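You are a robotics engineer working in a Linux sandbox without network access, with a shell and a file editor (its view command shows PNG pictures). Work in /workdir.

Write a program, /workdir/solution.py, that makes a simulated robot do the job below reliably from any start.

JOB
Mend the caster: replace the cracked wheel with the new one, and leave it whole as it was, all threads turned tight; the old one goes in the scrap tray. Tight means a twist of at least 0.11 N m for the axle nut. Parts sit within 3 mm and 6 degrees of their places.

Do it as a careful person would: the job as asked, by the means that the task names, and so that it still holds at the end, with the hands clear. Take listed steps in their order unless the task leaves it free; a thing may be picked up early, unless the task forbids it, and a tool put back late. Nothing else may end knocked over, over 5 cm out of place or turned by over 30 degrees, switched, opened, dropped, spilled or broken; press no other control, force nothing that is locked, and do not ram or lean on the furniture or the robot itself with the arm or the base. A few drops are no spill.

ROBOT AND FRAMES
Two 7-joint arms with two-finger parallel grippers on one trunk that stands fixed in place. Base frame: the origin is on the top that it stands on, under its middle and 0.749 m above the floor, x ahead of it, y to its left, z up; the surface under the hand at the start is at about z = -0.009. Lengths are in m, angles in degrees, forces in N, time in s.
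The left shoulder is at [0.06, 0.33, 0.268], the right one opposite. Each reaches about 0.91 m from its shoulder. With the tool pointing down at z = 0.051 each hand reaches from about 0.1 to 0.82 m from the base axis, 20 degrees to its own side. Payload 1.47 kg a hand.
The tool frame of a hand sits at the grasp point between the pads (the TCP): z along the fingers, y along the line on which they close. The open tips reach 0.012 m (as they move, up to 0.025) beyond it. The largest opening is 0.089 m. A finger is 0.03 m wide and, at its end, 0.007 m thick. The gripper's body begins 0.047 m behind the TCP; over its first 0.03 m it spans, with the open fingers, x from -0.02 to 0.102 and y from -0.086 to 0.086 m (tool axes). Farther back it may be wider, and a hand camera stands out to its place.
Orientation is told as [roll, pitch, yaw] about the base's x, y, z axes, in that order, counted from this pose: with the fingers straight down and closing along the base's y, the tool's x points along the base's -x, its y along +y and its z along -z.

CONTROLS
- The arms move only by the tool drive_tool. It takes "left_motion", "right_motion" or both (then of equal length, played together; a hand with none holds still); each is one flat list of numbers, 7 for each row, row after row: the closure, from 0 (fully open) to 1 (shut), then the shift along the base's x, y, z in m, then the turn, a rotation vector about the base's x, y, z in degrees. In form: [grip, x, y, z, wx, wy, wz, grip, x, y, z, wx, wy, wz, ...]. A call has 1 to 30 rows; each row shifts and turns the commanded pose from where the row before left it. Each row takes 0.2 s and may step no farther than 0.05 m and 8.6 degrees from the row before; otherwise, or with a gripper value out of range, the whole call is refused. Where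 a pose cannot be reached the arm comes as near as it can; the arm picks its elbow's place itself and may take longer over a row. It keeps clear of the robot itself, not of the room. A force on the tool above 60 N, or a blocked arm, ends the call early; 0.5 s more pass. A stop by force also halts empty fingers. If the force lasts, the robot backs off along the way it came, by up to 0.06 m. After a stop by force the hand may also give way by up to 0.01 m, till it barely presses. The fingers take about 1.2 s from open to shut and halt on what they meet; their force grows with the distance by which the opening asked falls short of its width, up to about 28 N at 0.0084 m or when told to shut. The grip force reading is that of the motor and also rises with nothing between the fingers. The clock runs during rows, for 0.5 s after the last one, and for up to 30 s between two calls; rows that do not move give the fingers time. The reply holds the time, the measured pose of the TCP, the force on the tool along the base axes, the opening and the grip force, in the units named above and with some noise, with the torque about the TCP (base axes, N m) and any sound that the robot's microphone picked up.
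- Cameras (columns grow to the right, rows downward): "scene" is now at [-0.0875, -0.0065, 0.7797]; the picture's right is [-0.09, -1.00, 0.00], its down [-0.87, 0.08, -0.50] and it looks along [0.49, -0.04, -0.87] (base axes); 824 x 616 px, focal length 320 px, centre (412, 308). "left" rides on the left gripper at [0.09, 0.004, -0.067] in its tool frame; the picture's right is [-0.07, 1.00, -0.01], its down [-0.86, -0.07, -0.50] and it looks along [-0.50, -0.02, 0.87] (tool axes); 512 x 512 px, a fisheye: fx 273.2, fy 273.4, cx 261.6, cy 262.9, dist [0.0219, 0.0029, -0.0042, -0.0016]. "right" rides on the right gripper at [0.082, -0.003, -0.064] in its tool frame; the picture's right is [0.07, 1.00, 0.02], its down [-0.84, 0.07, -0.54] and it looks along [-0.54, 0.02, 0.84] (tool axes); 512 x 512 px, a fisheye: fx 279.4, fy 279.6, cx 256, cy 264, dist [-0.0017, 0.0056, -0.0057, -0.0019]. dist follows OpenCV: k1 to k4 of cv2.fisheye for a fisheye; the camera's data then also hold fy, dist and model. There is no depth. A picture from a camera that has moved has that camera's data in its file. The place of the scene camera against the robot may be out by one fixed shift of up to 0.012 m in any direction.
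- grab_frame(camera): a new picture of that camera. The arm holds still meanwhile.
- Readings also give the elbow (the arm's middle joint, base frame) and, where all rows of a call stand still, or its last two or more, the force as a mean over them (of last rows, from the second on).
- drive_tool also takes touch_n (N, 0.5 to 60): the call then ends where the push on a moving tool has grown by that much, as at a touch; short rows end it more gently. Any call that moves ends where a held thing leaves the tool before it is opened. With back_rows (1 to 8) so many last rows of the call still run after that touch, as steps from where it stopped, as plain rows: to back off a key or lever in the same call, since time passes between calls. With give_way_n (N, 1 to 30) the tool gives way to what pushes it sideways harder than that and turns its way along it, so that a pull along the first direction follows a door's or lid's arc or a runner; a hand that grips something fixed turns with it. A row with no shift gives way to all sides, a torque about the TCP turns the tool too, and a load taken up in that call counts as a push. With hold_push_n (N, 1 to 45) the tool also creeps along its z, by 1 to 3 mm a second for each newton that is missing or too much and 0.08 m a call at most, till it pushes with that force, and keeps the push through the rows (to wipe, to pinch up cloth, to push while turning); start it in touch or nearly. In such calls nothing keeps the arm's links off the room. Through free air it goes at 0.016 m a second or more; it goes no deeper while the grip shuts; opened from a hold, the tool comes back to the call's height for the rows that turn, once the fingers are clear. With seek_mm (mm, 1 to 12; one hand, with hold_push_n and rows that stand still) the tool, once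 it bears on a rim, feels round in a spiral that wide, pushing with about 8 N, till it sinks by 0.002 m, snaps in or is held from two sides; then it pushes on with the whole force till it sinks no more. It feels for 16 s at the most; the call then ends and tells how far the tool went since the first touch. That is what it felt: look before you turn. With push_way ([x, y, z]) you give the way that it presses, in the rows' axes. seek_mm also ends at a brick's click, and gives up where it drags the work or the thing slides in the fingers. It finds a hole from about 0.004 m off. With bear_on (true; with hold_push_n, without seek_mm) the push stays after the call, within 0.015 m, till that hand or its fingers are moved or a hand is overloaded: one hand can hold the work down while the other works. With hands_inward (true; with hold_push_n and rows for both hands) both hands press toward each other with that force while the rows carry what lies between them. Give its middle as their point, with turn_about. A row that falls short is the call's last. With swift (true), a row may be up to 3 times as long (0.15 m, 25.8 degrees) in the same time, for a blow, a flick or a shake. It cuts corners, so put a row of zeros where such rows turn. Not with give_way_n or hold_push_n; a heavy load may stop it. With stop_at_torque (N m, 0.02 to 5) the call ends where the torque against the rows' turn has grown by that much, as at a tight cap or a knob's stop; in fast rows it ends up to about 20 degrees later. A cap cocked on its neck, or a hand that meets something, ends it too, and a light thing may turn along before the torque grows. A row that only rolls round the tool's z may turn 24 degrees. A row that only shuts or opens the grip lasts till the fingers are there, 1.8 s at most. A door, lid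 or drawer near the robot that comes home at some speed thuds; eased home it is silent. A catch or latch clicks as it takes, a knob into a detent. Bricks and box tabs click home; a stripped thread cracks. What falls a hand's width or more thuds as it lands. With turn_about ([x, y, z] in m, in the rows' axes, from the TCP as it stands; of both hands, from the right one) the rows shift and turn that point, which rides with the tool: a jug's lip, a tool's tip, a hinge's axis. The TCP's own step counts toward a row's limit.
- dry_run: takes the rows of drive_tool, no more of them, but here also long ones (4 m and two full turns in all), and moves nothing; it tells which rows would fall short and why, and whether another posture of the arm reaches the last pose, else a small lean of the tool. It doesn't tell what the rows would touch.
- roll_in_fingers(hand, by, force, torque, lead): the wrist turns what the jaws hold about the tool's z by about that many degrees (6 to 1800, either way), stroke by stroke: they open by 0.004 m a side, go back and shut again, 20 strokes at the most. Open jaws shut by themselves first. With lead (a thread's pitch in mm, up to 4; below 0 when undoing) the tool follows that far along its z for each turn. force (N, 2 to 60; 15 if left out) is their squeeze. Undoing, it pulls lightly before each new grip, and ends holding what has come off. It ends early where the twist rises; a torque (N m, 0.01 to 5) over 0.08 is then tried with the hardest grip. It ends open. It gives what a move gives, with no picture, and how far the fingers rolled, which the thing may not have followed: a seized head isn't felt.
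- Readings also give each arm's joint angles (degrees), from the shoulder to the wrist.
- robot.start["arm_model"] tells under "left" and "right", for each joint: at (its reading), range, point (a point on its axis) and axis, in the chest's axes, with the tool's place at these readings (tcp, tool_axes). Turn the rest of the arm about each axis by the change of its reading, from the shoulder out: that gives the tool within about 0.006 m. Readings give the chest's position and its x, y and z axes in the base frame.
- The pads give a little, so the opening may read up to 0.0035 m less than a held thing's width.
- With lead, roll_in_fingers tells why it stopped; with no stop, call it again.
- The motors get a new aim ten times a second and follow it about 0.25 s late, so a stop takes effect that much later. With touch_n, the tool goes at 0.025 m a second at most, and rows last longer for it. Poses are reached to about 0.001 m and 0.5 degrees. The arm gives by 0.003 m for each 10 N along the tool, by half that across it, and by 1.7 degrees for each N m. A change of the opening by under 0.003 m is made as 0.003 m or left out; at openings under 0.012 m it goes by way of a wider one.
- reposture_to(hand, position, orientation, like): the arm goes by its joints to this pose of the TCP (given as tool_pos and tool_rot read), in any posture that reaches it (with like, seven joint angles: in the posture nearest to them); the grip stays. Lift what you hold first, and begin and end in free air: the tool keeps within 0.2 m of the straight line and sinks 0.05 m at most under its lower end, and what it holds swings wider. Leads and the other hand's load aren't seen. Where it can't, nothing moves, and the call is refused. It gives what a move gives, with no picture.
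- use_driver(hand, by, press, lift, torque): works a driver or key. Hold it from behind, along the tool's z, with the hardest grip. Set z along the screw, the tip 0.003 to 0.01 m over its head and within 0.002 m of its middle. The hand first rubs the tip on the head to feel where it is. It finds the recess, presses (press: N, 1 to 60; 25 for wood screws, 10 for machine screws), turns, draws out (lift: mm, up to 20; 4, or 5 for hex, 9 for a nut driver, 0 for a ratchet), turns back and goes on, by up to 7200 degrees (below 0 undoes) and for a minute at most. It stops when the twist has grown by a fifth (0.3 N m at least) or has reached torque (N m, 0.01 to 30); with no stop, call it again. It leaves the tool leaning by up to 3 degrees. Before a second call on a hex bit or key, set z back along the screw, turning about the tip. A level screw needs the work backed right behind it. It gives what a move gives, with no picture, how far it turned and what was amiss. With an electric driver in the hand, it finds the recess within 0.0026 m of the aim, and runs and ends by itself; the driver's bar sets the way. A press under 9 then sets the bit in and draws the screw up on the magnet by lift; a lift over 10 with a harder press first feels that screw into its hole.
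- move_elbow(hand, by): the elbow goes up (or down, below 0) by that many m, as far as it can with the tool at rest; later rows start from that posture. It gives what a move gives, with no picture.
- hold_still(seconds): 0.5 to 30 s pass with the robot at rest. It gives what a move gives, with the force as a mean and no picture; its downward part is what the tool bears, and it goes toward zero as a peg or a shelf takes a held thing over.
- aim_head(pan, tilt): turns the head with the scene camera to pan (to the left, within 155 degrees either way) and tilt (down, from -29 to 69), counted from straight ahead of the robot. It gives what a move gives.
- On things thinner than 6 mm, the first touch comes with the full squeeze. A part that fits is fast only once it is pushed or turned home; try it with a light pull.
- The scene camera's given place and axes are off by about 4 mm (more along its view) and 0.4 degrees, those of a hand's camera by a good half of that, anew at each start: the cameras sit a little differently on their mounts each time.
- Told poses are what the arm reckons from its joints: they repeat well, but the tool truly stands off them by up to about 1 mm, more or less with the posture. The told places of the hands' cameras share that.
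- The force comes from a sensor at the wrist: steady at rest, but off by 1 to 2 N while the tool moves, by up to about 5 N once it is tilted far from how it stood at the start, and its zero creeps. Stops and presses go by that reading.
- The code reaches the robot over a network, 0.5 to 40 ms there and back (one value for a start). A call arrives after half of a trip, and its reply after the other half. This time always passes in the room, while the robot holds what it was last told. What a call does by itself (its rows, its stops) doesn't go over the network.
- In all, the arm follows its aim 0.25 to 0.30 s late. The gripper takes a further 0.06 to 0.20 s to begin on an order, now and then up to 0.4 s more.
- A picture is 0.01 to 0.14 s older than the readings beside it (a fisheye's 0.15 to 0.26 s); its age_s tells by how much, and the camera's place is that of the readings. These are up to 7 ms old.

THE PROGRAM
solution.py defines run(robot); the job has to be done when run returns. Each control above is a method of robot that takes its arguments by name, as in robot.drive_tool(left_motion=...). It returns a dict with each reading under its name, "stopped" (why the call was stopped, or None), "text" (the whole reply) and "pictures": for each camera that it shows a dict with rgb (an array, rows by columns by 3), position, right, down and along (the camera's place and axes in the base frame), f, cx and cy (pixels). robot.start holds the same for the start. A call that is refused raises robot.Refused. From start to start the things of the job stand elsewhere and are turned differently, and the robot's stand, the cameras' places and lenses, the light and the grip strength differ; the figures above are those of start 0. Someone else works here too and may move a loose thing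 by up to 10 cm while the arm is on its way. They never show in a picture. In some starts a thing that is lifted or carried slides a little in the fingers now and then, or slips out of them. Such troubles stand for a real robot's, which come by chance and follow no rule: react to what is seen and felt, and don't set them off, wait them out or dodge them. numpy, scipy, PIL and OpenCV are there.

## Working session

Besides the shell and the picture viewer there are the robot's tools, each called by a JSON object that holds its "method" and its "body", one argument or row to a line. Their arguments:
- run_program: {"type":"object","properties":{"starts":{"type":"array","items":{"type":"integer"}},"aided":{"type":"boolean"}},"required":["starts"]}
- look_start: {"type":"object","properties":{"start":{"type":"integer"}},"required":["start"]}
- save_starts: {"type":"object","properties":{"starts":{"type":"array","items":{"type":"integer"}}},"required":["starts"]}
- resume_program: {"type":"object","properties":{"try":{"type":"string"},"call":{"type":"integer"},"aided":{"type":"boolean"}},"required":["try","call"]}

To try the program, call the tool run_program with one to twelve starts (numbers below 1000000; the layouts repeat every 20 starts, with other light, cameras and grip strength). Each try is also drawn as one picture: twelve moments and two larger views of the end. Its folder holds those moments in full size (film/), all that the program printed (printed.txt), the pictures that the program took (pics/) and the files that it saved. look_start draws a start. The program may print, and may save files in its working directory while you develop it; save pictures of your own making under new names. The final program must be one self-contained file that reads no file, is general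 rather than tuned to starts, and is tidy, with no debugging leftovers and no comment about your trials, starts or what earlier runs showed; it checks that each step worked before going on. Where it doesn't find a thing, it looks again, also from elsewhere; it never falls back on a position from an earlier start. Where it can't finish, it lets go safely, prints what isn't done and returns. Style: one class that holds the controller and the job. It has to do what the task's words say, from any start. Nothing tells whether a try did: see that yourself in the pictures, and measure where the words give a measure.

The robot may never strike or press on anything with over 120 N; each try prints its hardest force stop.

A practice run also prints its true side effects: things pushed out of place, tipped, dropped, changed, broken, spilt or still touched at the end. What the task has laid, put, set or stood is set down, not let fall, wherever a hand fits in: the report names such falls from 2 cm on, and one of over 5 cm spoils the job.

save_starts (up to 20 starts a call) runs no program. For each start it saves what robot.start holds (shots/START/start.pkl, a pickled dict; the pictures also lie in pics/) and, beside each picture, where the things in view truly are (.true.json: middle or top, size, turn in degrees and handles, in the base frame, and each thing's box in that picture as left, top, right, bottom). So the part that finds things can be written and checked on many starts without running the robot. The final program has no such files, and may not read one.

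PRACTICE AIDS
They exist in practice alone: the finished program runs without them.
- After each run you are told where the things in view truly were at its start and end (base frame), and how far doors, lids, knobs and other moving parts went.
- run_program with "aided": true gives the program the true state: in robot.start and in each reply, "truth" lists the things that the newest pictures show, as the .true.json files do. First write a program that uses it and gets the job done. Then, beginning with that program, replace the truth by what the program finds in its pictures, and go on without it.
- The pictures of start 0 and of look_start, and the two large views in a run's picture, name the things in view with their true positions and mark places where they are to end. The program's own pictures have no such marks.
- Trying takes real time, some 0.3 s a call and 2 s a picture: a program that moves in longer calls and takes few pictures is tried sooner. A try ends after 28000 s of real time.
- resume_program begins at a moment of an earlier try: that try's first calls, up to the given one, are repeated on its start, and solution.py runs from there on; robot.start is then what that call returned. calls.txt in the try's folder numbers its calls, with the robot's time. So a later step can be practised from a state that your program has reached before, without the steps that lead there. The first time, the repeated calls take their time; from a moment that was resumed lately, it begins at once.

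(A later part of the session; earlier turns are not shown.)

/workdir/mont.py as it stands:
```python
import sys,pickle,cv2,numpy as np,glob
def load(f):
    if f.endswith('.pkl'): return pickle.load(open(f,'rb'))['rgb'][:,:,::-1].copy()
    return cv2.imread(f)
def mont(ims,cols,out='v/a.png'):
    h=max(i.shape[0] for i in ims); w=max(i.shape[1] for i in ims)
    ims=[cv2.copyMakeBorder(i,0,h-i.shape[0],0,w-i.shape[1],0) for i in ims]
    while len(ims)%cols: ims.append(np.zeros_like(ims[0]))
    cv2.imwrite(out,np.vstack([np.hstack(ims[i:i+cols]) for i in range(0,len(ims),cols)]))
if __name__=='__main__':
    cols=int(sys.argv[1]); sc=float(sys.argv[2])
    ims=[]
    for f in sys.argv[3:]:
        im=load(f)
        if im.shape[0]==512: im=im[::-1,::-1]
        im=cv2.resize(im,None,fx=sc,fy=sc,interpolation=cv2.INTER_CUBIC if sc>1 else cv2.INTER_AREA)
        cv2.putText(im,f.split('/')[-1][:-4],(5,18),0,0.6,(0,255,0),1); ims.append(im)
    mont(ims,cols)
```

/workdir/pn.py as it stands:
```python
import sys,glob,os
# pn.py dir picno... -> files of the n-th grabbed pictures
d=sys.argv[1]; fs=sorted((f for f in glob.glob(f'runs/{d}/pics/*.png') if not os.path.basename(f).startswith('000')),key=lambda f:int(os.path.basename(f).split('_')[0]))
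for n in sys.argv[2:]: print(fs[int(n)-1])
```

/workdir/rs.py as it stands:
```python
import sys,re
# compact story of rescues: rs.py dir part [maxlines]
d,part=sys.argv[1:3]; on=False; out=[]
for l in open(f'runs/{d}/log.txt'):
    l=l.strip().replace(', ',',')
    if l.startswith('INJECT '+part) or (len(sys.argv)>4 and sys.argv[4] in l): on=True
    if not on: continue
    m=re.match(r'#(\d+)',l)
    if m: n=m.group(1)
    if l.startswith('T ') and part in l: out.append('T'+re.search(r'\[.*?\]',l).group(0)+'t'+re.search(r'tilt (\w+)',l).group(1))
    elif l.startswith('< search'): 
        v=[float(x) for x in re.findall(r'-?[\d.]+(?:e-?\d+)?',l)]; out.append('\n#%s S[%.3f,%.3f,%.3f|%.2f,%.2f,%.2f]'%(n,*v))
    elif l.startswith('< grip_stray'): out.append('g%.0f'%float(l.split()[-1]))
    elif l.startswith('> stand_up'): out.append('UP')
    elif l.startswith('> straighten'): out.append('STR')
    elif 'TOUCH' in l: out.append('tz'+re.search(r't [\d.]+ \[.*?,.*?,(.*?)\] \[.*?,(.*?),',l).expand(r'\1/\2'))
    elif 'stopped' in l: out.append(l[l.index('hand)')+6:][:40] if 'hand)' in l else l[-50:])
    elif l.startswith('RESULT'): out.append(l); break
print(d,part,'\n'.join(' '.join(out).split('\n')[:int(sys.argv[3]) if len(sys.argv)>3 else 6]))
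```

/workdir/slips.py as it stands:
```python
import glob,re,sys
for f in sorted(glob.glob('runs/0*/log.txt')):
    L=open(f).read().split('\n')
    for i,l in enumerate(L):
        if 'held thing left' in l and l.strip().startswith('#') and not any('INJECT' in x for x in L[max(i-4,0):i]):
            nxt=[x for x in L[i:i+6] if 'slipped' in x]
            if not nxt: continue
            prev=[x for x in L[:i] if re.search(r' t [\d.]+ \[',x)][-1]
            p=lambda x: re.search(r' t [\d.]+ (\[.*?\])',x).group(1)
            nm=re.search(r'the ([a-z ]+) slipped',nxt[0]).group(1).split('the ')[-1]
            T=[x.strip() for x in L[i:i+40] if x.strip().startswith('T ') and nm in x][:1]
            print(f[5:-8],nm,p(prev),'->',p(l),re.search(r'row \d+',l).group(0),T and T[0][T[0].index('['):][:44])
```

{"method": "run_program", "body": {
  "starts": [171,191,176,161,163,164,166,167,169,173,175,178]
}}

```text
start 171: the program ran to its end; ended at 1318 s after 661 calls; force stops 0; side effects: none; picture: runs/035_start171/film.png
truly, at the start (base frame, m): new wheel middle [0.291, -0.126, 0.013], turned -83.0 degrees; thread guard middle [0.245, 0.031, 0.072], turned -85.0 degrees; thick washer middle [0.245, 0.031, 0.088], turned -85.0 degrees; axle nut middle [0.245, 0.031, 0.096], turned -85.0 degrees; axle cap middle [0.245, 0.031, 0.111], turned -85.0 degrees; cracked wheel middle [0.245, 0.031, 0.051], turned -85.0 degrees; scrap top [0.244, 0.234, 0.002], turned -86.0 degrees; caster leaflet middle [0.483, -0.181, 0.124], turned -87.0 degrees; duct tape middle [0.543, 0.203, 0.024], turned -29.0 degrees; rubber mallet middle [0.545, 0.559, 0.027], turned -81.0 degrees; scrap tray middle [0.244, 0.234, 0.016], turned -86.0 degrees
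truly, at the end (base frame, m): new wheel middle [0.246, 0.031, 0.051], turned 17.0 degrees; thread guard middle [0.245, 0.031, 0.072], turned -90.0 degrees; axle spacer middle [0.245, 0.031, 0.082], turned -90.0 degrees; thick washer middle [0.245, 0.03, 0.088], turned -86.0 degrees; axle nut middle [0.245, 0.031, 0.096], turned 59.0 degrees; axle cap middle [0.245, 0.031, 0.111], turned -104.0 degrees; cracked wheel middle [0.242, 0.239, 0.017], turned -63.0 degrees; scrap top [0.244, 0.234, 0.002], turned -86.0 degrees
Trying again to lay the cracked wheel in the scrap tray: the place for the cracked wheel is not free.
Trying again to lay the cracked wheel in the scrap tray: the place for the cracked wheel is not free.
Trying again to lay the cracked wheel in the scrap tray: the place for the cracked wheel is not free.
Trying again to lay the cracked wheel in the scrap tray: the place for the cracked wheel is not free.
Trying again to lay the cracked wheel in the scrap tray: the cracked wheel slipped out of the fingers.
Trying again to fit the bearing: the bearing does not stand where it was.
The caster is mended and the cracked wheel lies in the scrap tray.
t 1317.5

start 191: the program ran to its end; ended at 899 s after 497 calls; force stops 0; side effects: none; picture: runs/035_start191/film.png
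truly, at the start (base frame, m): new wheel middle [0.291, -0.126, 0.013], turned -83.0 degrees; thread guard middle [0.245, 0.031, 0.072], turned -85.0 degrees; axle spacer middle [0.245, 0.031, 0.082], turned -85.0 degrees; thick washer middle [0.245, 0.031, 0.088], turned -85.0 degrees; axle nut middle [0.245, 0.031, 0.096], turned -85.0 degrees; axle cap middle [0.245, 0.031, 0.111], turned -85.0 degrees; cracked wheel middle [0.245, 0.031, 0.051], turned -85.0 degrees; scrap top [0.244, 0.234, 0.002], turned -86.0 degrees; rubber mallet middle [0.545, 0.559, 0.027], turned -81.0 degrees; caster leaflet middle [0.483, -0.181, 0.124], turned -87.0 degrees; duct tape middle [0.543, 0.203, 0.024], turned -29.0 degrees
truly, at the end (base frame, m): wheel bearing middle [0.245, 0.031, 0.035], turned -85.0 degrees; new wheel middle [0.291, -0.126, 0.013], turned -83.0 degrees; wheel bearing middle [0.365, 0.528, 0.006], turned -93.0 degrees; thread guard middle [0.418, 0.442, 0.004], turned -84.0 degrees; axle spacer middle [0.334, 0.419, 0.002], turned -85.0 degrees; thick washer middle [0.418, 0.351, 0.0], turned -115.0 degrees; axle nut middle [0.271, -0.242, 0.003], turned 129.0 degrees; axle cap middle [0.166, -0.12, 0.006], turned -84.0 degrees; cracked wheel middle [0.379, 0.647, 0.013], turned -81.0 degrees; scrap top [0.244, 0.234, 0.002], turned -86.0 degrees
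Trying again to take off the bearing: the bearing slipped out of the fingers.
Trying again to lay the cracked wheel in the scrap tray: the left arm finds no way to its upright posture.
Trying again to lay the cracked wheel in the scrap tray: the left arm finds no way to its upright posture.
Trying again to lay the cracked wheel in the scrap tray: the cracked wheel slipped out of the fingers.
Trying again to lay the cracked wheel in the scrap tray: the left arm finds no way to its upright posture.
Trying again to lay the cracked wheel in the scrap tray: the fingers missed the cracked wheel.
Stopped, because the left arm finds no way to its upright posture. Not done: lay the cracked wheel in the scrap tray; fit the new wheel; fit the bearing; fit the guard; fit the spacer; fit the washer;
t 898.6

start 176: the program ran to its end; ended at 914 s after 370 calls; force stops 0; side effects: none; picture: runs/035_start176/film.png
truly, at the start (base frame, m): new wheel middle [0.188, -0.17, 0.012], turned 32.0 degrees; thread guard middle [0.215, -0.021, 0.072], turned -91.0 degrees; thick washer middle [0.215, -0.021, 0.087], turned -91.0 degrees; axle cap middle [0.215, -0.021, 0.109], turned -91.0 degrees; cracked wheel middle [0.215, -0.021, 0.05], turned -91.0 degrees; scrap top [0.25, 0.187, 0.002], turned -101.0 degrees; rubber mallet middle [0.52, 0.466, 0.026], turned -113.0 degrees; duct tape middle [0.513, 0.171, 0.023], turned -38.0 degrees; caster leaflet middle [0.447, -0.348, 0.13], turned -83.0 degrees; scrap tray middle [0.25, 0.187, 0.015], turned -101.0 degrees
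truly, at the end (base frame, m): new wheel middle [0.215, -0.021, 0.05], turned 45.0 degrees; thread guard middle [0.215, -0.021, 0.072], turned -88.0 degrees; thick washer middle [0.216, -0.021, 0.087], turned -92.0 degrees; axle cap middle [0.215, -0.021, 0.109], turned -32.0 degrees; cracked wheel middle [0.252, 0.19, 0.016], turned -76.0 degrees; scrap top [0.25, 0.187, 0.002], turned -101.0 degrees; scrap tray middle [0.25, 0.187, 0.015], turned -101.0 degrees
The caster is mended and the cracked wheel lies in the scrap tray.
t 913.6

start 161: the program ran to its end; ended at 1537 s after 1224 calls; force stops 0; side effects: none; picture: runs/035_start161/film.png
truly, at the start (base frame, m): new wheel middle [0.224, -0.172, 0.015], turned 164.0 degrees; thread guard middle [0.307, -0.015, 0.077], turned -94.0 degrees; axle spacer middle [0.307, -0.015, 0.087], turned -94.0 degrees; thick washer middle [0.307, -0.015, 0.094], turned -94.0 degrees; axle nut middle [0.307, -0.015, 0.102], turned -94.0 degrees; axle cap middle [0.307, -0.015, 0.117], turned -94.0 degrees; cracked wheel middle [0.307, -0.015, 0.055], turned -94.0 degrees; scrap top [0.339, 0.185, 0.004], turned -94.0 degrees; rubber mallet middle [0.616, 0.437, 0.027], turned -63.0 degrees; duct tape middle [0.631, 0.178, 0.023], turned -81.0 degrees; scrap tray middle [0.339, 0.185, 0.018], turned -94.0 degrees; caster leaflet middle [0.522, -0.348, 0.129], turned -107.0 degrees
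truly, at the end (base frame, m): new wheel middle [0.224, -0.172, 0.015], turned 164.0 degrees; thread guard middle [0.307, -0.016, 0.077], turned -78.0 degrees; axle spacer middle [0.307, -0.015, 0.091], turned -91.0 degrees; thick washer middle [0.281, 0.003, 0.064], turned -130.0 degrees; axle nut middle [0.546, -0.005, 0.005], turned -114.0 degrees; axle cap middle [0.507, 0.039, 0.007], turned -94.0 degrees; cracked wheel middle [0.307, -0.016, 0.055], turned -94.0 degrees; scrap top [0.339, 0.185, 0.004], turned -94.0 degrees; scrap tray middle [0.339, 0.185, 0.018], turned -94.0 degrees
Trying again to take off the washer: the washer slipped out of the fingers.
Trying again to take off the washer: the washer could not be stood up again.
Trying again to take off the washer: the washer could not be stood up again.
Trying again to take off the washer: the washer could not be stood up again.
Trying again to take off the washer: the washer could not be stood up again.
Stopped, because the washer could not be stood up again. Not done: take off the washer; take off the spacer; take off the guard; take off the bearing; lay the cracked wheel in the scrap tray; fit the 
t 1536.5

start 163: the program ran to its end; ended at 899 s after 348 calls; force stops 0; side effects: none; picture: runs/035_start163/film.png
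truly, at the start (base frame, m): new wheel middle [-0.011, -0.178, 0.005], turned -75.0 degrees; thread guard middle [0.188, -0.118, 0.066], turned -95.0 degrees; thick washer middle [0.188, -0.118, 0.083], turned -95.0 degrees; axle nut middle [0.188, -0.118, 0.091], turned -95.0 degrees; axle cap middle [0.188, -0.118, 0.105], turned -95.0 degrees; cracked wheel middle [0.188, -0.118, 0.045], turned -95.0 degrees; scrap top [0.237, 0.103, -0.006], turned -88.0 degrees; caster leaflet middle [0.402, -0.433, 0.115], turned -80.0 degrees; duct tape middle [0.514, 0.047, 0.015], turned -123.0 degrees; rubber mallet middle [0.538, 0.371, 0.019], turned -72.0 degrees; washer rest middle [0.173, -0.493, -0.002], turned -150.0 degrees
truly, at the end (base frame, m): new wheel middle [0.188, -0.118, 0.045], turned 90.0 degrees; thread guard middle [0.188, -0.118, 0.066], turned -94.0 degrees; thick washer middle [0.187, -0.118, 0.083], turned 142.0 degrees; axle cap middle [0.188, -0.118, 0.105], turned -99.0 degrees; cracked wheel middle [0.24, 0.107, 0.01], turned -95.0 degrees; scrap top [0.237, 0.103, -0.006], turned -88.0 degrees; scrap tray middle [0.237, 0.103, 0.008], turned -88.0 degrees
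The caster is mended and the cracked wheel lies in the scrap tray.
t 898.8

start 164: the program ran to its end; ended at 912 s after 352 calls; force stops 0; side effects: none; picture: runs/035_start164/film.png
truly, at the start (base frame, m): new wheel middle [0.18, -0.182, 0.014], turned -93.0 degrees; thread guard middle [0.286, -0.129, 0.073], turned -95.0 degrees; thick washer middle [0.286, -0.129, 0.089], turned -95.0 degrees; axle cap middle [0.286, -0.129, 0.111], turned -95.0 degrees; cracked wheel middle [0.286, -0.129, 0.052], turned -95.0 degrees; scrap top [0.332, 0.077, 0.003], turned -87.0 degrees; scrap tray middle [0.332, 0.077, 0.015], turned -87.0 degrees; caster leaflet middle [0.469, -0.465, 0.133], turned -93.0 degrees
truly, at the end (base frame, m): new wheel middle [0.286, -0.129, 0.052], turned 12.0 degrees; thread guard middle [0.287, -0.129, 0.073], turned -95.0 degrees; axle spacer middle [0.287, -0.129, 0.083], turned -95.0 degrees; thick washer middle [0.287, -0.129, 0.089], turned -96.0 degrees; axle cap middle [0.286, -0.129, 0.111], turned -86.0 degrees; cracked wheel middle [0.329, 0.082, 0.018], turned -95.0 degrees; scrap top [0.332, 0.077, 0.003], turned -87.0 degrees; scrap tray middle [0.332, 0.077, 0.016], turned -87.0 degrees
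The caster is mended and the cracked wheel lies in the scrap tray.
t 912.0

start 166: the program ran to its end; ended at 951 s after 431 calls; force stops 0; side effects: none; picture: runs/035_start166/film.png
truly, at the start (base frame, m): new wheel middle [0.317, -0.238, 0.011], turned 97.0 degrees; thread guard middle [0.298, -0.031, 0.074], turned -92.0 degrees; thick washer middle [0.298, -0.031, 0.09], turned -92.0 degrees; axle nut middle [0.298, -0.031, 0.098], turned -92.0 degrees; axle cap middle [0.298, -0.031, 0.114], turned -92.0 degrees; cracked wheel middle [0.298, -0.031, 0.051], turned -92.0 degrees; scrap top [0.33, 0.196, -0.001], turned -96.0 degrees; caster leaflet middle [0.538, -0.297, 0.124], turned -101.0 degrees; scrap tray middle [0.33, 0.196, 0.012], turned -96.0 degrees; rubber mallet middle [0.63, 0.428, 0.024], turned -116.0 degrees; duct tape middle [0.63, 0.112, 0.019], turned -66.0 degrees; washer rest middle [0.325, -0.416, 0.002], turned 72.0 degrees
truly, at the end (base frame, m): new wheel middle [0.298, -0.031, 0.051], turned 156.0 degrees; thread guard middle [0.298, -0.031, 0.074], turned 178.0 degrees; thick washer middle [0.298, -0.031, 0.09], turned -177.0 degrees; axle cap middle [0.298, -0.031, 0.114], turned -125.0 degrees; cracked wheel middle [0.327, 0.197, 0.015], turned -91.0 degrees; scrap top [0.33, 0.196, -0.001], turned -96.0 degrees; scrap tray middle [0.33, 0.196, 0.012], turned -96.0 degrees
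Trying again to fit the washer: the fingers missed the washer.
The caster is mended and the cracked wheel lies in the scrap tray.
t 950.8

start 167: the program ran to its end; ended at 985 s after 373 calls; force stops 0; side effects: none; picture: runs/035_start167/film.png
truly, at the start (base frame, m): new wheel middle [0.153, -0.206, 0.006], turned -85.0 degrees; thread guard middle [0.305, -0.088, 0.067], turned -96.0 degrees; thick washer middle [0.305, -0.088, 0.083], turned -96.0 degrees; axle nut middle [0.305, -0.088, 0.091], turned -96.0 degrees; axle cap middle [0.305, -0.088, 0.106], turned -96.0 degrees; cracked wheel middle [0.305, -0.088, 0.045], turned -96.0 degrees; scrap top [0.357, 0.129, -0.005], turned -109.0 degrees; scrap tray middle [0.357, 0.129, 0.008], turned -109.0 degrees; caster leaflet middle [0.537, -0.314, 0.125], turned -96.0 degrees; duct tape middle [0.641, 0.044, 0.016], turned 86.0 degrees; rubber mallet middle [0.645, 0.349, 0.02], turned -132.0 degrees
truly, at the end (base frame, m): new wheel middle [0.304, -0.088, 0.045], turned 169.0 degrees; thread guard middle [0.305, -0.088, 0.067], turned 174.0 degrees; axle spacer middle [0.305, -0.088, 0.077], turned -96.0 degrees; thick washer middle [0.305, -0.088, 0.083], turned -126.0 degrees; axle nut middle [0.305, -0.088, 0.091], turned -19.0 degrees; axle cap middle [0.305, -0.088, 0.106], turned -73.0 degrees; cracked wheel middle [0.359, 0.128, 0.01], turned -96.0 degrees; scrap top [0.357, 0.129, -0.005], turned -109.0 degrees; scrap tray middle [0.357, 0.129, 0.008], turned -109.0 degrees
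The caster is mended and the cracked wheel lies in the scrap tray.
t 985.2

start 169: the program ran to its end; ended at 956 s after 355 calls; force stops 0; side effects: none; picture: runs/035_start169/film.png
truly, at the start (base frame, m): new wheel middle [0.188, -0.21, 0.014], turned 163.0 degrees; thread guard middle [0.222, -0.054, 0.076], turned -96.0 degrees; thick washer middle [0.222, -0.054, 0.093], turned -96.0 degrees; axle nut middle [0.222, -0.054, 0.101], turned -96.0 degrees; axle cap middle [0.222, -0.054, 0.116], turned -96.0 degrees; cracked wheel middle [0.222, -0.054, 0.054], turned -96.0 degrees; scrap top [0.271, 0.154, 0.003], turned -95.0 degrees; caster leaflet middle [0.475, -0.322, 0.141], turned -103.0 degrees; scrap tray middle [0.271, 0.154, 0.016], turned -95.0 degrees; duct tape middle [0.569, 0.078, 0.025], turned -111.0 degrees; washer rest middle [0.208, -0.403, 0.006], turned 113.0 degrees; rubber mallet middle [0.569, 0.355, 0.027], turned -70.0 degrees
truly, at the end (base frame, m): new wheel middle [0.222, -0.054, 0.054], turned 73.0 degrees; thread guard middle [0.222, -0.054, 0.076], turned -97.0 degrees; axle spacer middle [0.222, -0.054, 0.086], turned -97.0 degrees; thick washer middle [0.222, -0.054, 0.093], turned -98.0 degrees; axle nut middle [0.222, -0.054, 0.101], turned -19.0 degrees; axle cap middle [0.222, -0.054, 0.116], turned -91.0 degrees; cracked wheel middle [0.268, 0.157, 0.018], turned -96.0 degrees; scrap top [0.271, 0.154, 0.003], turned -95.0 degrees; scrap tray middle [0.271, 0.154, 0.016], turned -95.0 degrees
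The caster is mended and the cracked wheel lies in the scrap tray.
t 956.5

start 173: the program ran to its end; ended at 1835 s after 1093 calls; force stops 0; side effects: none; picture: runs/035_start173/film.png
truly, at the start (base frame, m): new wheel middle [0.25, -0.356, 0.008], turned -143.0 degrees; thread guard middle [0.232, -0.17, 0.07], turned -90.0 degrees; thick washer middle [0.232, -0.17, 0.087], turned -90.0 degrees; axle nut middle [0.232, -0.17, 0.095], turned -90.0 degrees; axle cap middle [0.232, -0.17, 0.111], turned -90.0 degrees; cracked wheel middle [0.232, -0.17, 0.048], turned -90.0 degrees; scrap top [0.25, 0.06, -0.004], turned -93.0 degrees; caster leaflet middle [0.482, -0.402, 0.127], turned -88.0 degrees; duct tape middle [0.557, -0.019, 0.016], turned -40.0 degrees; scrap tray middle [0.25, 0.06, 0.01], turned -93.0 degrees; washer rest middle [0.194, -0.552, 0.0], turned -146.0 degrees; rubber mallet middle [0.541, 0.261, 0.02], turned -109.0 degrees
truly, at the end (base frame, m): new wheel middle [0.233, -0.17, 0.048], turned 20.0 degrees; thread guard middle [0.233, -0.17, 0.07], turned -179.0 degrees; thick washer middle [0.232, -0.17, 0.087], turned -90.0 degrees; axle cap middle [0.232, -0.17, 0.111], turned -14.0 degrees; cracked wheel middle [0.255, 0.062, 0.012], turned -90.0 degrees; scrap top [0.25, 0.06, -0.004], turned -93.0 degrees; scrap tray middle [0.25, 0.06, 0.01], turned -93.0 degrees
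Trying again to fit the new wheel: the fingers missed the new wheel.
Trying again to fit the new wheel: the new wheel is nowhere to be seen.
Trying again to fit the new wheel: the left arm does not reach [ 0.29 -0.43].
Trying again to bring the new wheel within reach: the place for the new wheel is not free.
Trying again to bring the new wheel within reach: the place for the new wheel is not free.
Trying again to bring the new wheel within reach: the place for the new wheel is not free.
Trying again to bring the new wheel within reach: the place for the new wheel is not free.
Trying again to bring the new wheel within reach: the place for the new wheel is not free.
Trying again to fit the new wheel: the place for the new wheel is not free.
The caster is mended and the cracked wheel lies in the scrap tray.
t 1835.3

start 175: the program ran to its end; ended at 839 s after 355 calls; force stops 0; side effects: none; picture: runs/035_start175/film.png
truly, at the start (base frame, m): new wheel middle [0.215, -0.35, 0.009], turned -155.0 degrees; thread guard middle [0.242, -0.185, 0.07], turned -90.0 degrees; thick washer middle [0.242, -0.185, 0.087], turned -90.0 degrees; axle nut middle [0.242, -0.185, 0.095], turned -90.0 degrees; axle cap middle [0.242, -0.185, 0.11], turned -90.0 degrees; cracked wheel middle [0.242, -0.185, 0.048], turned -90.0 degrees; scrap top [0.262, 0.028, -0.003], turned -94.0 degrees; caster leaflet middle [0.512, -0.369, 0.131], turned -81.0 degrees; scrap tray middle [0.262, 0.028, 0.011], turned -94.0 degrees; duct tape middle [0.566, 0.038, 0.017], turned -122.0 degrees; washer rest middle [0.272, -0.567, 0.001], turned -55.0 degrees
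truly, at the end (base frame, m): new wheel middle [0.241, -0.184, 0.048], turned 131.0 degrees; thread guard middle [0.242, -0.185, 0.07], turned -90.0 degrees; thick washer middle [0.242, -0.185, 0.087], turned -89.0 degrees; axle cap middle [0.242, -0.185, 0.11], turned 75.0 degrees; cracked wheel middle [0.261, 0.032, 0.013], turned -90.0 degrees; scrap top [0.262, 0.028, -0.003], turned -94.0 degrees; scrap tray middle [0.262, 0.028, 0.011], turned -94.0 degrees
The caster is mended and the cracked wheel lies in the scrap tray.
t 838.8

start 178: the program ran to its end; ended at 908 s after 356 calls; force stops 0; side effects: none; picture: runs/035_start178/film.png
truly, at the start (base frame, m): new wheel middle [0.236, -0.302, 0.009], turned -49.0 degrees; thread guard middle [0.264, -0.105, 0.069], turned -94.0 degrees; thick washer middle [0.264, -0.105, 0.085], turned -94.0 degrees; axle nut middle [0.264, -0.105, 0.093], turned -94.0 degrees; axle cap middle [0.264, -0.105, 0.107], turned -94.0 degrees; cracked wheel middle [0.264, -0.105, 0.048], turned -94.0 degrees; scrap top [0.304, 0.126, -0.002], turned -94.0 degrees; caster leaflet middle [0.494, -0.38, 0.122], turned -108.0 degrees; scrap tray middle [0.304, 0.126, 0.011], turned -94.0 degrees; washer rest middle [0.238, -0.487, 0.002], turned -88.0 degrees; duct tape middle [0.63, 0.099, 0.02], turned -66.0 degrees
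truly, at the end (base frame, m): new wheel middle [0.265, -0.105, 0.048], turned -124.0 degrees; thread guard middle [0.264, -0.105, 0.069], turned 175.0 degrees; thick washer middle [0.264, -0.105, 0.085], turned -101.0 degrees; axle cap middle [0.264, -0.105, 0.107], turned -70.0 degrees; cracked wheel middle [0.306, 0.126, 0.013], turned -99.0 degrees; scrap top [0.304, 0.126, -0.002], turned -94.0 degrees; scrap tray middle [0.304, 0.126, 0.011], turned -94.0 degrees
The caster is mended and the cracked wheel lies in the scrap tray.
t 908.3
```

```bash
cd /workdir && grep -n -B9 "is not free" runs/035_start171/log.txt | grep -v " dry " | cut -c1-230 | sed -n '1,11p;13,22p'; echo; grep -n -B9 "is not free" runs/035_start173/log.txt | grep -v " dry " | cut -c1-230 | sed -n '1,34p'
```

```text
215-    #152 drive  t 428.2 [0.2453, 0.0308, 0.1716] [-0.1, 0.1, 122.6] F [-0.1, -0.2, -3.5] M [0.04, -0.01, 0.0] g 0.0377  
216-> look_for_tray ()
217-    #153 pic 17 scene
218-< look_for_tray [0.2412, 0.2378]
219-> set_down ([0.2412, 0.2378],0.0027)
220-    #155 drive  t 430.7 [0.2406, 0.2379, 0.1716] [-0.1, 0.2, 122.6] F [0.2, -0.1, -2.9] M [0.01, 0.03, 0.0] g 0.0377  
221-    #156 drive  t 432.9 [0.2407, 0.2379, 0.097] [-0.1, 0.1, 122.6] F [-0.3, 0.0, -3.2] M [0.02, -0.01, 0.0] g 0.0377  
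222-    #157 drive {'touch_n': 3} t 435.2 [0.2408, 0.238, 0.055] [-0.1, 0.1, 122.6] F [-0.1, 0.1, -3.1] M [0.0, -0.01, 0.01] g 0.0377  
223-    #158 drive {'touch_n': 2.5} t 438.9 [0.241, 0.2377, 0.0495] [-0.1, 0.1, 122.6] F [-0.2, -0.1, -3.1] M [0.03, -0.03, 0.0] g 0.0377  
224:PRINT Trying again to lay the cracked wheel in the scrap tray: the place for the cracked wheel is not free.
225:> recover (cracked wheel,the place for the cracked wheel is not free)
324-    #236 drive  t 542.7 [0.3669, 0.5037, 0.1728] [-0.1, 0.0, -60.5] F [-0.5, 0.0, -3.6] M [0.01, -0.06, 0.0] g 0.0377  
325-> look_for_tray ()
326-    #237 pic 31 scene
327-< look_for_tray [0.2416, 0.2386]
328-> set_down ([0.2416, 0.2386],0.0027)
329-    #239 drive  t 546.5 [0.2406, 0.2384, 0.173] [0.0, 0.2, 179.7] F [-0.1, 0.1, -3.5] M [-0.01, -0.02, 0.01] g 0.0377  
330-    #240 drive  t 548.6 [0.2409, 0.239, 0.0985] [0.0, 0.2, 179.7] F [-0.3, -0.2, -3.5] M [0.04, -0.05, 0.01] g 0.0377  
331-    #241 drive {'touch_n': 3} t 551.0 [0.241, 0.2387, 0.0562] [0.0, 0.1, 179.7] F [-0.7, 0.2, -3.4] M [-0.01, -0.09, 0.01] g 0.0377  
332-    #242 drive {'touch_n': 2.5} t 554.7 [0.2411, 0.2387, 0.0514] [0.0, 0.2, 179.7] F [-0.6, 0.1, -3.4] M [0.0, -0.09, 0.01] g 0.0377  
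333:PRINT Trying again to lay the cracked wheel in the scrap tray: the place for the cracked wheel is not free.

512-    #437 drive  t 767.6 [0.2899, -0.4365, 0.1724] [-0.1, 0.1, -39.6] F [0.1, 0.1, -3.0] M [-0.04, 0.0, -0.02] g 0.0389  
513-> free_spot (new wheel,left)
514-    #438 pic 80 scene
515-< free_spot [0.522, 0.06]
516-> set_down ([0.522, 0.06],-0.0080)
517-    #440 drive  t 772.7 [0.5216, 0.0576, 0.1723] [-0.1, -0.1, -99.6] F [-0.1, -0.3, -3.0] M [0.03, -0.03, -0.02] g 0.0384  
518-    #441 drive  t 775.1 [0.5212, 0.0573, 0.0888] [-0.1, 0.1, -100.1] F [0.4, -0.4, -1.9] M [0.0, -0.03, -0.04] g 0.0384  
519-    #442 drive {'touch_n': 3} t 776.1 [0.5211, 0.0584, 0.0854] [-0.2, 0.0, -100.0] F [-0.1, 0.1, -2.9] M [-0.04, -0.02, -0.01] g 0.0384 stopped in row 3 (right hand): TOUCH 
520-    #443 drive {'touch_n': 3} t 777.1 [0.5209, 0.0578, 0.0832] [-0.2, -0.1, -100.0] F [-0.1, 0.0, -3.0] M [-0.03, -0.01, -0.02] g 0.0384 stopped in row 2 (right hand): TOUCH 
521:PRINT Trying again to bring the new wheel within reach: the place for the new wheel is not free.
522:> recover (new wheel,the place for the new wheel is not free)
--
611-    #515 drive  t 869.9 [0.0809, 0.1235, 0.1721] [-0.2, 0.0, 170.4] F [-0.2, 0.1, -2.8] M [-0.03, -0.02, -0.02] g 0.04  
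612-> free_spot (new wheel,left)
613-    #516 pic 92 scene
614-< free_spot [0.522, 0.06]
615-> set_down ([0.522, 0.06],-0.0080)
616-    #518 drive  t 874.2 [0.521, 0.0612, 0.1725] [0.0, 0.0, 111.1] F [-0.6, 0.7, -2.7] M [-0.1, -0.07, -0.03] g 0.04  
617-    #519 drive  t 876.5 [0.5212, 0.0605, 0.0881] [0.0, 0.0, 110.6] F [-0.3, 0.1, -2.6] M [-0.03, -0.05, -0.02] g 0.04  
618-    #520 drive {'touch_n': 3} t 877.6 [0.5212, 0.0601, 0.0845] [0.1, 0.0, 110.6] F [-0.3, 0.3, -2.6] M [-0.05, -0.04, -0.03] g 0.04 stopped in row 3 (right hand): TOUCH 
619-    #521 drive {'touch_n': 3} t 878.7 [0.5219, 0.061, 0.081] [0.1, 0.0, 110.6] F [-0.2, 0.1, -2.9] M [-0.02, -0.02, -0.03] g 0.0396 stopped in row 3 (right hand): TOUCH 
620:PRINT Trying again to bring the new wheel within reach: the place for the new wheel is not free.
621:> recover (new wheel,the place for the new wheel is not free)
--
710-    #593 drive  t 973.3 [0.0799, 0.1256, 0.1728] [0.1, -0.1, 170.5] F [-0.3, 0.0, -2.9] M [-0.03, -0.03, -0.02] g 0.0379  
711-> free_spot (new wheel,left)
712-    #594 pic 104 scene
713-< free_spot [0.522, 0.06]
714-> set_down ([0.522, 0.06],-0.0080)
715-    #596 drive  t 977.8 [0.5206, 0.0597, 0.1718] [0.1, 0.1, 110.7] F [-0.5, 0.1, -2.5] M [-0.03, -0.08, -0.01] g 0.0379  
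716-    #597 drive  t 980.2 [0.521, 0.06, 0.0885] [0.0, 0.1, 110.7] F [-0.4, -0.1, -2.5] M [-0.01, -0.06, -0.01] g 0.0379  
717-    #598 drive {'touch_n': 3} t 981.3 [0.5209, 0.0599, 0.0846] [0.1, 0.1, 110.7] F [-0.5, 0.2, -2.8] M [-0.05, -0.08, -0.01] g 0.0379 stopped in row 3 (right hand): TOUCH 
718-    #599 drive {'touch_n': 3} t 982.3 [0.5209, 0.0605, 0.0835] [0.1, 0.1, 110.7] F [-0.8, -0.2, -1.9] M [-0.04, -0.04, -0.04] g 0.0379 stopped in row 2 (right hand): TOUCH 
719:PRINT Trying again to bring the new wheel within reach: the place for the new wheel is not free.
```

```bash
cd /workdir && grep -n -B14 -A3 "washer slipped" runs/035_start161/log.txt | cut -c1-230 | head -20; python3 rs.py 035_start161 washer 14 "washer slipped"; grep STATE runs/035_start161/log.txt; grep -n -B5 "PRINT.*cracked" runs/035_start191/log.txt | cut -c1-200 | head -40
```

```text
101-    #75 drive  t 254.2 [0.3058, -0.0154, 0.1306] [0.0, 0.0, 126.4] F [-0.1, 0.6, 0.1] M [-0.09, -0.03, 0.0] g 0.0428  
102-    #76 drive {'touch_n': 3} t 255.7 [0.3063, -0.0161, 0.1173] [0.0, 0.0, 126.4] F [-0.3, 0.2, 0.3] M [-0.04, -0.05, 0.01] g 0.0428  
103-    #77 drive  t 256.8 [0.3066, -0.0159, 0.1173] [-0.1, 0.0, 126.5] F [0.3, 1.2, 0.4] M [-0.04, -0.1, 0.0] g 0.0259  
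104-< grip True
105-    #78 drive  t 258.6 [0.3064, -0.0158, 0.133] [0.0, 0.0, 126.4] F [0.2, 0.7, -0.2] M [-0.09, -0.03, -0.01] g 0.0259  
106-    #79 drive  t 260.1 [0.3063, -0.0157, 0.1713] [0.0, 0.0, 126.4] F [-0.3, 0.3, -0.4] M [-0.06, -0.04, 0.01] g 0.0259  
107-> park (washer)
108-> free_spot (washer)
109-    #80 pic 9 scene
110-< free_spot [0.166, 0.072]
111-> set_down ([0.166, 0.072],-0.0004)
112-    #82 drive  t 261.2 [0.2513, 0.0185, 0.1717] [-0.3, 0.5, 115.0] F [-0.2, 0.7, 0.0] M [-0.1, -0.05, 0.0] g 0.0 stopped in row 3 (left hand): the held thing left the tool 
113-    #83 hold_  t 262.7 [0.2512, 0.0186, 0.1716] [-0.3, 0.5, 115.0] F [-0.2, 0.5, 0.0] M [-0.08, -0.03, -0.01] g 0.0  
114-    #84 drive  t 264.2 [0.2512, 0.0186, 0.1716] [-0.3, 0.5, 115.0] F [-0.2, 0.5, -0.1] M [-0.07, -0.04, -0.02] g 0.0428  
115:PRINT Trying again to take off the washer: the washer slipped out of the fingers.
116:> recover (washer,the washer slipped out of the fingers)
117-    #86 drive  t 265.2 [0.3069, -0.0149, 0.1718] [0.1, 0.1, 126.6] F [-0.4, 0.6, 0.0] M [-0.1, -0.07, -0.01] g 0.0428  
118-> grip (washer,[0.3067, -0.0151],0.0918)
119-    #87 drive  t 266.7 [0.3065, -0.0149, 0.1316] [0.1, 0.2, 126.5] F [-0.3, 0.6, 0.2] M [-0.1, -0.05, 0.0] g 0.0428  
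035_start161 washer 
#107 S[0.276,0.007,0.069|0.53,-0.35,0.77] tz0.1036/0.0 g-40 
#129 S[0.277,0.006,0.070|0.44,-0.36,0.82] tz0.0939/0.3 g35 
#153 S[0.283,0.006,0.067|0.29,-0.17,0.94] tz0.105/-0.1 g-17 
#175 S[0.282,0.006,0.067|0.29,-0.19,0.94] tz0.1065/-0.2 g-17 
#197 S[0.283,0.007,0.068|0.29,-0.22,0.93] tz0.1151/0.2 g-13 
#219 S[0.283,0.006,0.067|0.33,-0.22,0.92] tz0.1416/0.0 g-11 
#241 S[0.283,0.005,0.066|0.30,-0.12,0.94] tz0.1415/0.0 g3 
#263 S[0.283,0.006,0.067|0.30,-0.14,0.95] tz0.1044/-0.3 g-16 
#285 S[0.282,0.005,0.065|0.35,-0.13,0.93] tz0.1047/0.0 g-18 
#307 S[0.283,0.006,0.067|0.31,-0.18,0.93] tz0.104/-0.1 g-19 
#336 S[0.282,0.006,0.067|0.28,-0.22,0.93] tz0.1049/0.1 g-20 
#358 S[0.283,0.005,0.066|0.28,-0.15,0.95] tz0.1059/0.0 g-18 
#380 S[0.282,0.006,0.067|0.27,-0.15,0.95] tz0.1149/0.0 g-9 
STATE table -0.0004 size 1.0113 axis [0.3067, -0.0151] scene [0.0115, -0.0048] cam ([-0.0007, 0.0012],[-0.0015, 0.0015])
239-    #170 pic 17 scene
240-< look_for_tray [0.2426, 0.2392]
241-> set_down ([0.2426, 0.2392],0.0032)
242-> straighten ()
243-    #171 drive  t 470.1 [0.2444, 0.0316, 0.4003] [0.3, -0.2, 123.1] F [-0.6, -0.3, -2.9] M [0.02, -0.06, 0.0] g 0.0375  
244:PRINT Trying again to lay the cracked wheel in the scrap tray: the left arm finds no way to its upright posture.
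--
345-    #253 pic 31 scene
346-< look_for_tray [0.2428, 0.2394]
347-> set_down ([0.2428, 0.2394],0.0032)
348-> straighten ()
349-    #254 drive  t 579.2 [0.4334, 0.5809, 0.4004] [0.2, -0.2, -56.5] F [-0.2, -0.2, -3.2] M [0.01, -0.02, 0.0] g 0.0372  
350:PRINT Trying again to lay the cracked wheel in the scrap tray: the left arm finds no way to its upright posture.
--
388-    #290 drive  t 626.9 [0.4568, 0.5925, 0.0435] [0.5, -0.9, -59.8] F [-0.4, 0.5, 2.9] M [0.15, -0.11, -0.01] g 0.0375  
389-    #291 drive {'touch_n': 10} t 629.1 [0.4568, 0.5925, 0.0577] [0.5, -1.0, -59.8] F [-0.2, 0.0, -3.1] M [-0.01, -0.02, 0.0] g 0.0375  
390-    #292 drive  t 630.4 [0.4571, 0.5929, 0.0962] [0.6, -1.0, -59.8] F [-0.4, -0.4, 0.1] M [0.05, -0.05, 0.0] g 0.0 stopped in row 5 (left hand): the held thing left the tool 
391-    #293 hold_  t 631.9 [0.4572, 0.5927, 0.0962] [0.5, -1.0, -59.8] F [-0.4, -0.5, -0.2] M [0.06, -0.06, 0.0] g 0.0  
392-    #294 drive  t 633.5 [0.4572, 0.5927, 0.0962] [0.5, -1.0, -59.8] F [-0.3, -0.3, -0.1] M [0.04, -0.05, 0.0] g 0.0533  
393:PRINT Trying again to lay the cracked wheel in the scrap tray: the cracked wheel slipped out of the fingers.
--
485-    #365 pic 49 scene
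486-< look_for_tray [0.2427, 0.2394]
487-> set_down ([0.2427, 0.2394],0.0032)
488-> straighten ()
489-    #366 drive  t 722.8 [0.4335, 0.5805, 0.4012] [0.0, 0.0, -55.9] F [-0.4, -0.2, -2.7] M [0.0, -0.04, 0.0] g 0.0372  
490:PRINT Trying again to lay the cracked wheel in the scrap tray: the left arm finds no way to its upright posture.
--
585-    #444 drive  t 813.9 [0.4566, 0.5986, 0.0632] [0.1, -0.1, -56.0] F [0.1, 0.1, -0.2] M [-0.02, 0.03, 0.01] g 0.0527  
586-    #445 drive {'touch_n': 3} t 815.8 [0.4563, 0.5979, 0.0443] [0.1, -0.1, -56.0] F [0.0, -0.2, -0.1] M [0.02, 0.03, 0.01] g 0.0527  
587-    #446 drive  t 817.4 [0.4564, 0.598, 0.0441] [0.1, -0.2, -56.0] F [0.1, 0.0, -0.1] M [-0.02, 0.03, 0.0] g 0.0  
588-    #447 drive  t 818.9 [0.4564, 0.5979, 0.0441] [0.1, -0.2, -56.0] F [-0.1, -0.1, 0.0] M [0.0, 0.02, 0.01] g 0.0527  
589-< grip False
590:PRINT Trying again to lay the cracked wheel in the scrap tray: the fingers missed the cracked wheel.
--
641-    #483 pic 70 scene
642-< look_for_tray [0.2428, 0.2397]
643-> set_down ([0.2428, 0.2397],0.0032)
644-> straighten ()
645-    #484 drive  t 858.1 [0.3792, 0.6479, 0.399] [0.0, 0.0, -45.2] F [0.0, -0.1, -2.9] M [0.02, 0.02, 0.0] g 0.0369  
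```

```bash
cd /workdir && python3 slips.py | cut -c1-170 | tail -32; python3 mont.py 2 1.5 $(python3 pn.py 035_start161 12 13 28 29); grep -n "find_pose\|PRINT\|> search" runs/035_start173/log.txt | grep -v "^.*> find_pose" | head -12 | cut -c1-160; grep -n "> find_pose" runs/035_start173/log.txt | head -4
```

```text
012_start4 cracked wheel [0.2871, -0.129, 0.0988] -> [0.2861, -0.129, 0.1304] row 5 [0.286, -0.129, 0.142] yaw -96.0 tilt 0 [0.1
016_start26 new wheel [0.3172, -0.2395, 0.0463] -> [0.3158, -0.239, 0.1266] row 4 [0.299, -0.032, 0.145] yaw 96.0 tilt 0 [0.12
016_start39 new wheel [0.2737, 0.1487, 0.0393] -> [0.2731, 0.1488, 0.1363] row 5 [0.292, -0.023, 0.138] yaw 95.0 tilt 0 [0.12
017_start35 new wheel [0.2133, -0.3502, 0.0404] -> [0.2124, -0.3498, 0.1533] row 6 [0.216, -0.354, 0.009] yaw -154.0 tilt 0 [-0
017_start49 spacer [0.2222, -0.0548, 0.1715] -> [0.4092, 0.3007, 0.1711] row 17 [0.444, 0.339, 0.007] yaw -95.0 tilt 90 [-0.
017_start50 bearing [0.2787, -0.0264, 0.0859] -> [0.2782, -0.0263, 0.0974] row 6 [0.278, -0.026, 0.138] yaw -94.0 tilt 0 [0.1
017_start50 washer [0.2783, -0.0272, 0.1633] -> [0.2789, -0.0268, 0.1478] row 4 []
024_start101 bearing [0.5305, 0.185, 0.173] -> [0.5299, 0.1848, 0.085] row 3 [0.531, 0.178, 0.007] yaw -88.0 tilt 0 [-0.0
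024_start104 bearing [0.4257, 0.2404, 0.0823] -> [0.4263, 0.2404, 0.0552] row 6 [0.426, 0.241, 0.007] yaw -98.0 tilt 0 [-0.0
024_start105 washer [0.2558, -0.1282, 0.1654] -> [0.3686, 0.0294, 0.1653] row 9 [0.343, -0.005, -0.005] yaw -142.0 tilt 0 [-
024_start107 washer [0.435, 0.282, 0.1632] -> [0.3055, -0.0872, 0.1632] row 16 [0.294, -0.009, -0.007] yaw -136.0 tilt 0 [-
027_start60 guard [0.3675, 0.3834, 0.1633] -> [0.3456, 0.2926, 0.1633] row 5 [0.356, 0.339, -0.004] yaw -63.0 tilt 180 [-
029_start110 cap [0.2668, -0.1975, 0.0186] -> [0.2671, -0.1964, 0.1636] row 6 []
030_start118 new wheel [0.2348, -0.3016, 0.1669] -> [0.2568, -0.1533, 0.1677] row 10 [0.249, -0.211, 0.013] yaw -106.0 tilt 4 [-0
030_start118 bearing [0.491, 0.2289, 0.0276] -> [0.4908, 0.2292, 0.1198] row 5 [0.487, 0.225, 0.002] yaw -100.0 tilt 0 [-0.
031_start130 washer [0.2776, -0.026, 0.1049] -> [0.2779, -0.0261, 0.1211] row 6 [0.278, -0.026, 0.14] yaw -93.0 tilt 0 [0.13
031_start130 washer [0.278, -0.0264, 0.1625] -> [0.4907, 0.104, 0.1619] row 10 [0.466, 0.122, -0.008] yaw 36.0 tilt 0 [-0.0
031_start133 bearing [0.3466, 0.296, 0.0258] -> [0.346, 0.2959, 0.0895] row 7 [0.344, 0.297, 0.0] yaw -92.0 tilt 0 [-0.008
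031_start136 bearing [0.2147, -0.0205, 0.1084] -> [0.2144, -0.021, 0.1606] row 7 [0.216, -0.021, 0.145] yaw -96.0 tilt 0 [0.1
031_start136 cracked wheel [0.4518, 0.5093, 0.0598] -> [0.4519, 0.5091, 0.1053] row 5 []
033_start136 spacer [0.3426, 0.3436, 0.1697] -> [0.3424, 0.3433, 0.1652] row 1 [0.214, 0.415, 0.002] yaw 134.0 tilt 180 [-0
033_start145 guard [0.0865, -0.1231, 0.1656] -> [0.0862, -0.124, 0.1089] row 6 [0.092, -0.123, -0.001] yaw -82.0 tilt 0 [-0
033_start160 cap [0.4341, -0.0001, 0.0669] -> [0.4338, -0.0006, 0.0353] row 8 [0.459, 0.045, -0.002] yaw 73.0 tilt 180 [-0
035_start161 washer [0.3063, -0.0157, 0.1713] -> [0.2513, 0.0185, 0.1717] row 3 []
035_start171 cracked wheel [0.2407, 0.2378, 0.1801] -> [0.3422, 0.4559, 0.1805] row 10 []
035_start191 bearing [0.2462, 0.0299, 0.0926] -> [0.2462, 0.0306, 0.103] row 5 []
035_start191 cracked wheel [0.4568, 0.5925, 0.0577] -> [0.4571, 0.5929, 0.0962] row 5 []
261:PRINT Trying again to fit the new wheel: the fingers missed the new wheel.
264:> search (new wheel)
452:PRINT Trying again to fit the new wheel: the new wheel is nowhere to be seen.
455:> search (new wheel)
463:< find_pose ([0.2905, -0.4265, 0.0115],[0.061, -0.0045, 0.9981])
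471:< find_pose ([0.2917, -0.429, 0.0115],[-0.0046, 0.0626, 0.998])
475:PRINT Trying again to fit the new wheel: the left arm does not reach [ 0.29 -0.43].
521:PRINT Trying again to bring the new wheel within reach: the place for the new wheel is not free.
536:> search (new wheel)
545:< find_pose ([0.0812, 0.12, 0.0133],[0.0505, -0.0097, 0.9987])
553:< find_pose ([0.082, 0.12, 0.0144],[0.0528, -0.0077, 0.9986])
577:> search (new wheel)
272:> find_pose (new wheel,(pic,pic),[0.2505, -0.3541],0.1400)
279:> find_pose (new wheel,(pic,pic),[0.146, -0.22],0.1400)
286:> find_pose (new wheel,(pic,pic),[0.258, -0.524],0.1400)
293:> find_pose (new wheel,(pic,pic),[0.35, -0.216],0.1400)
```

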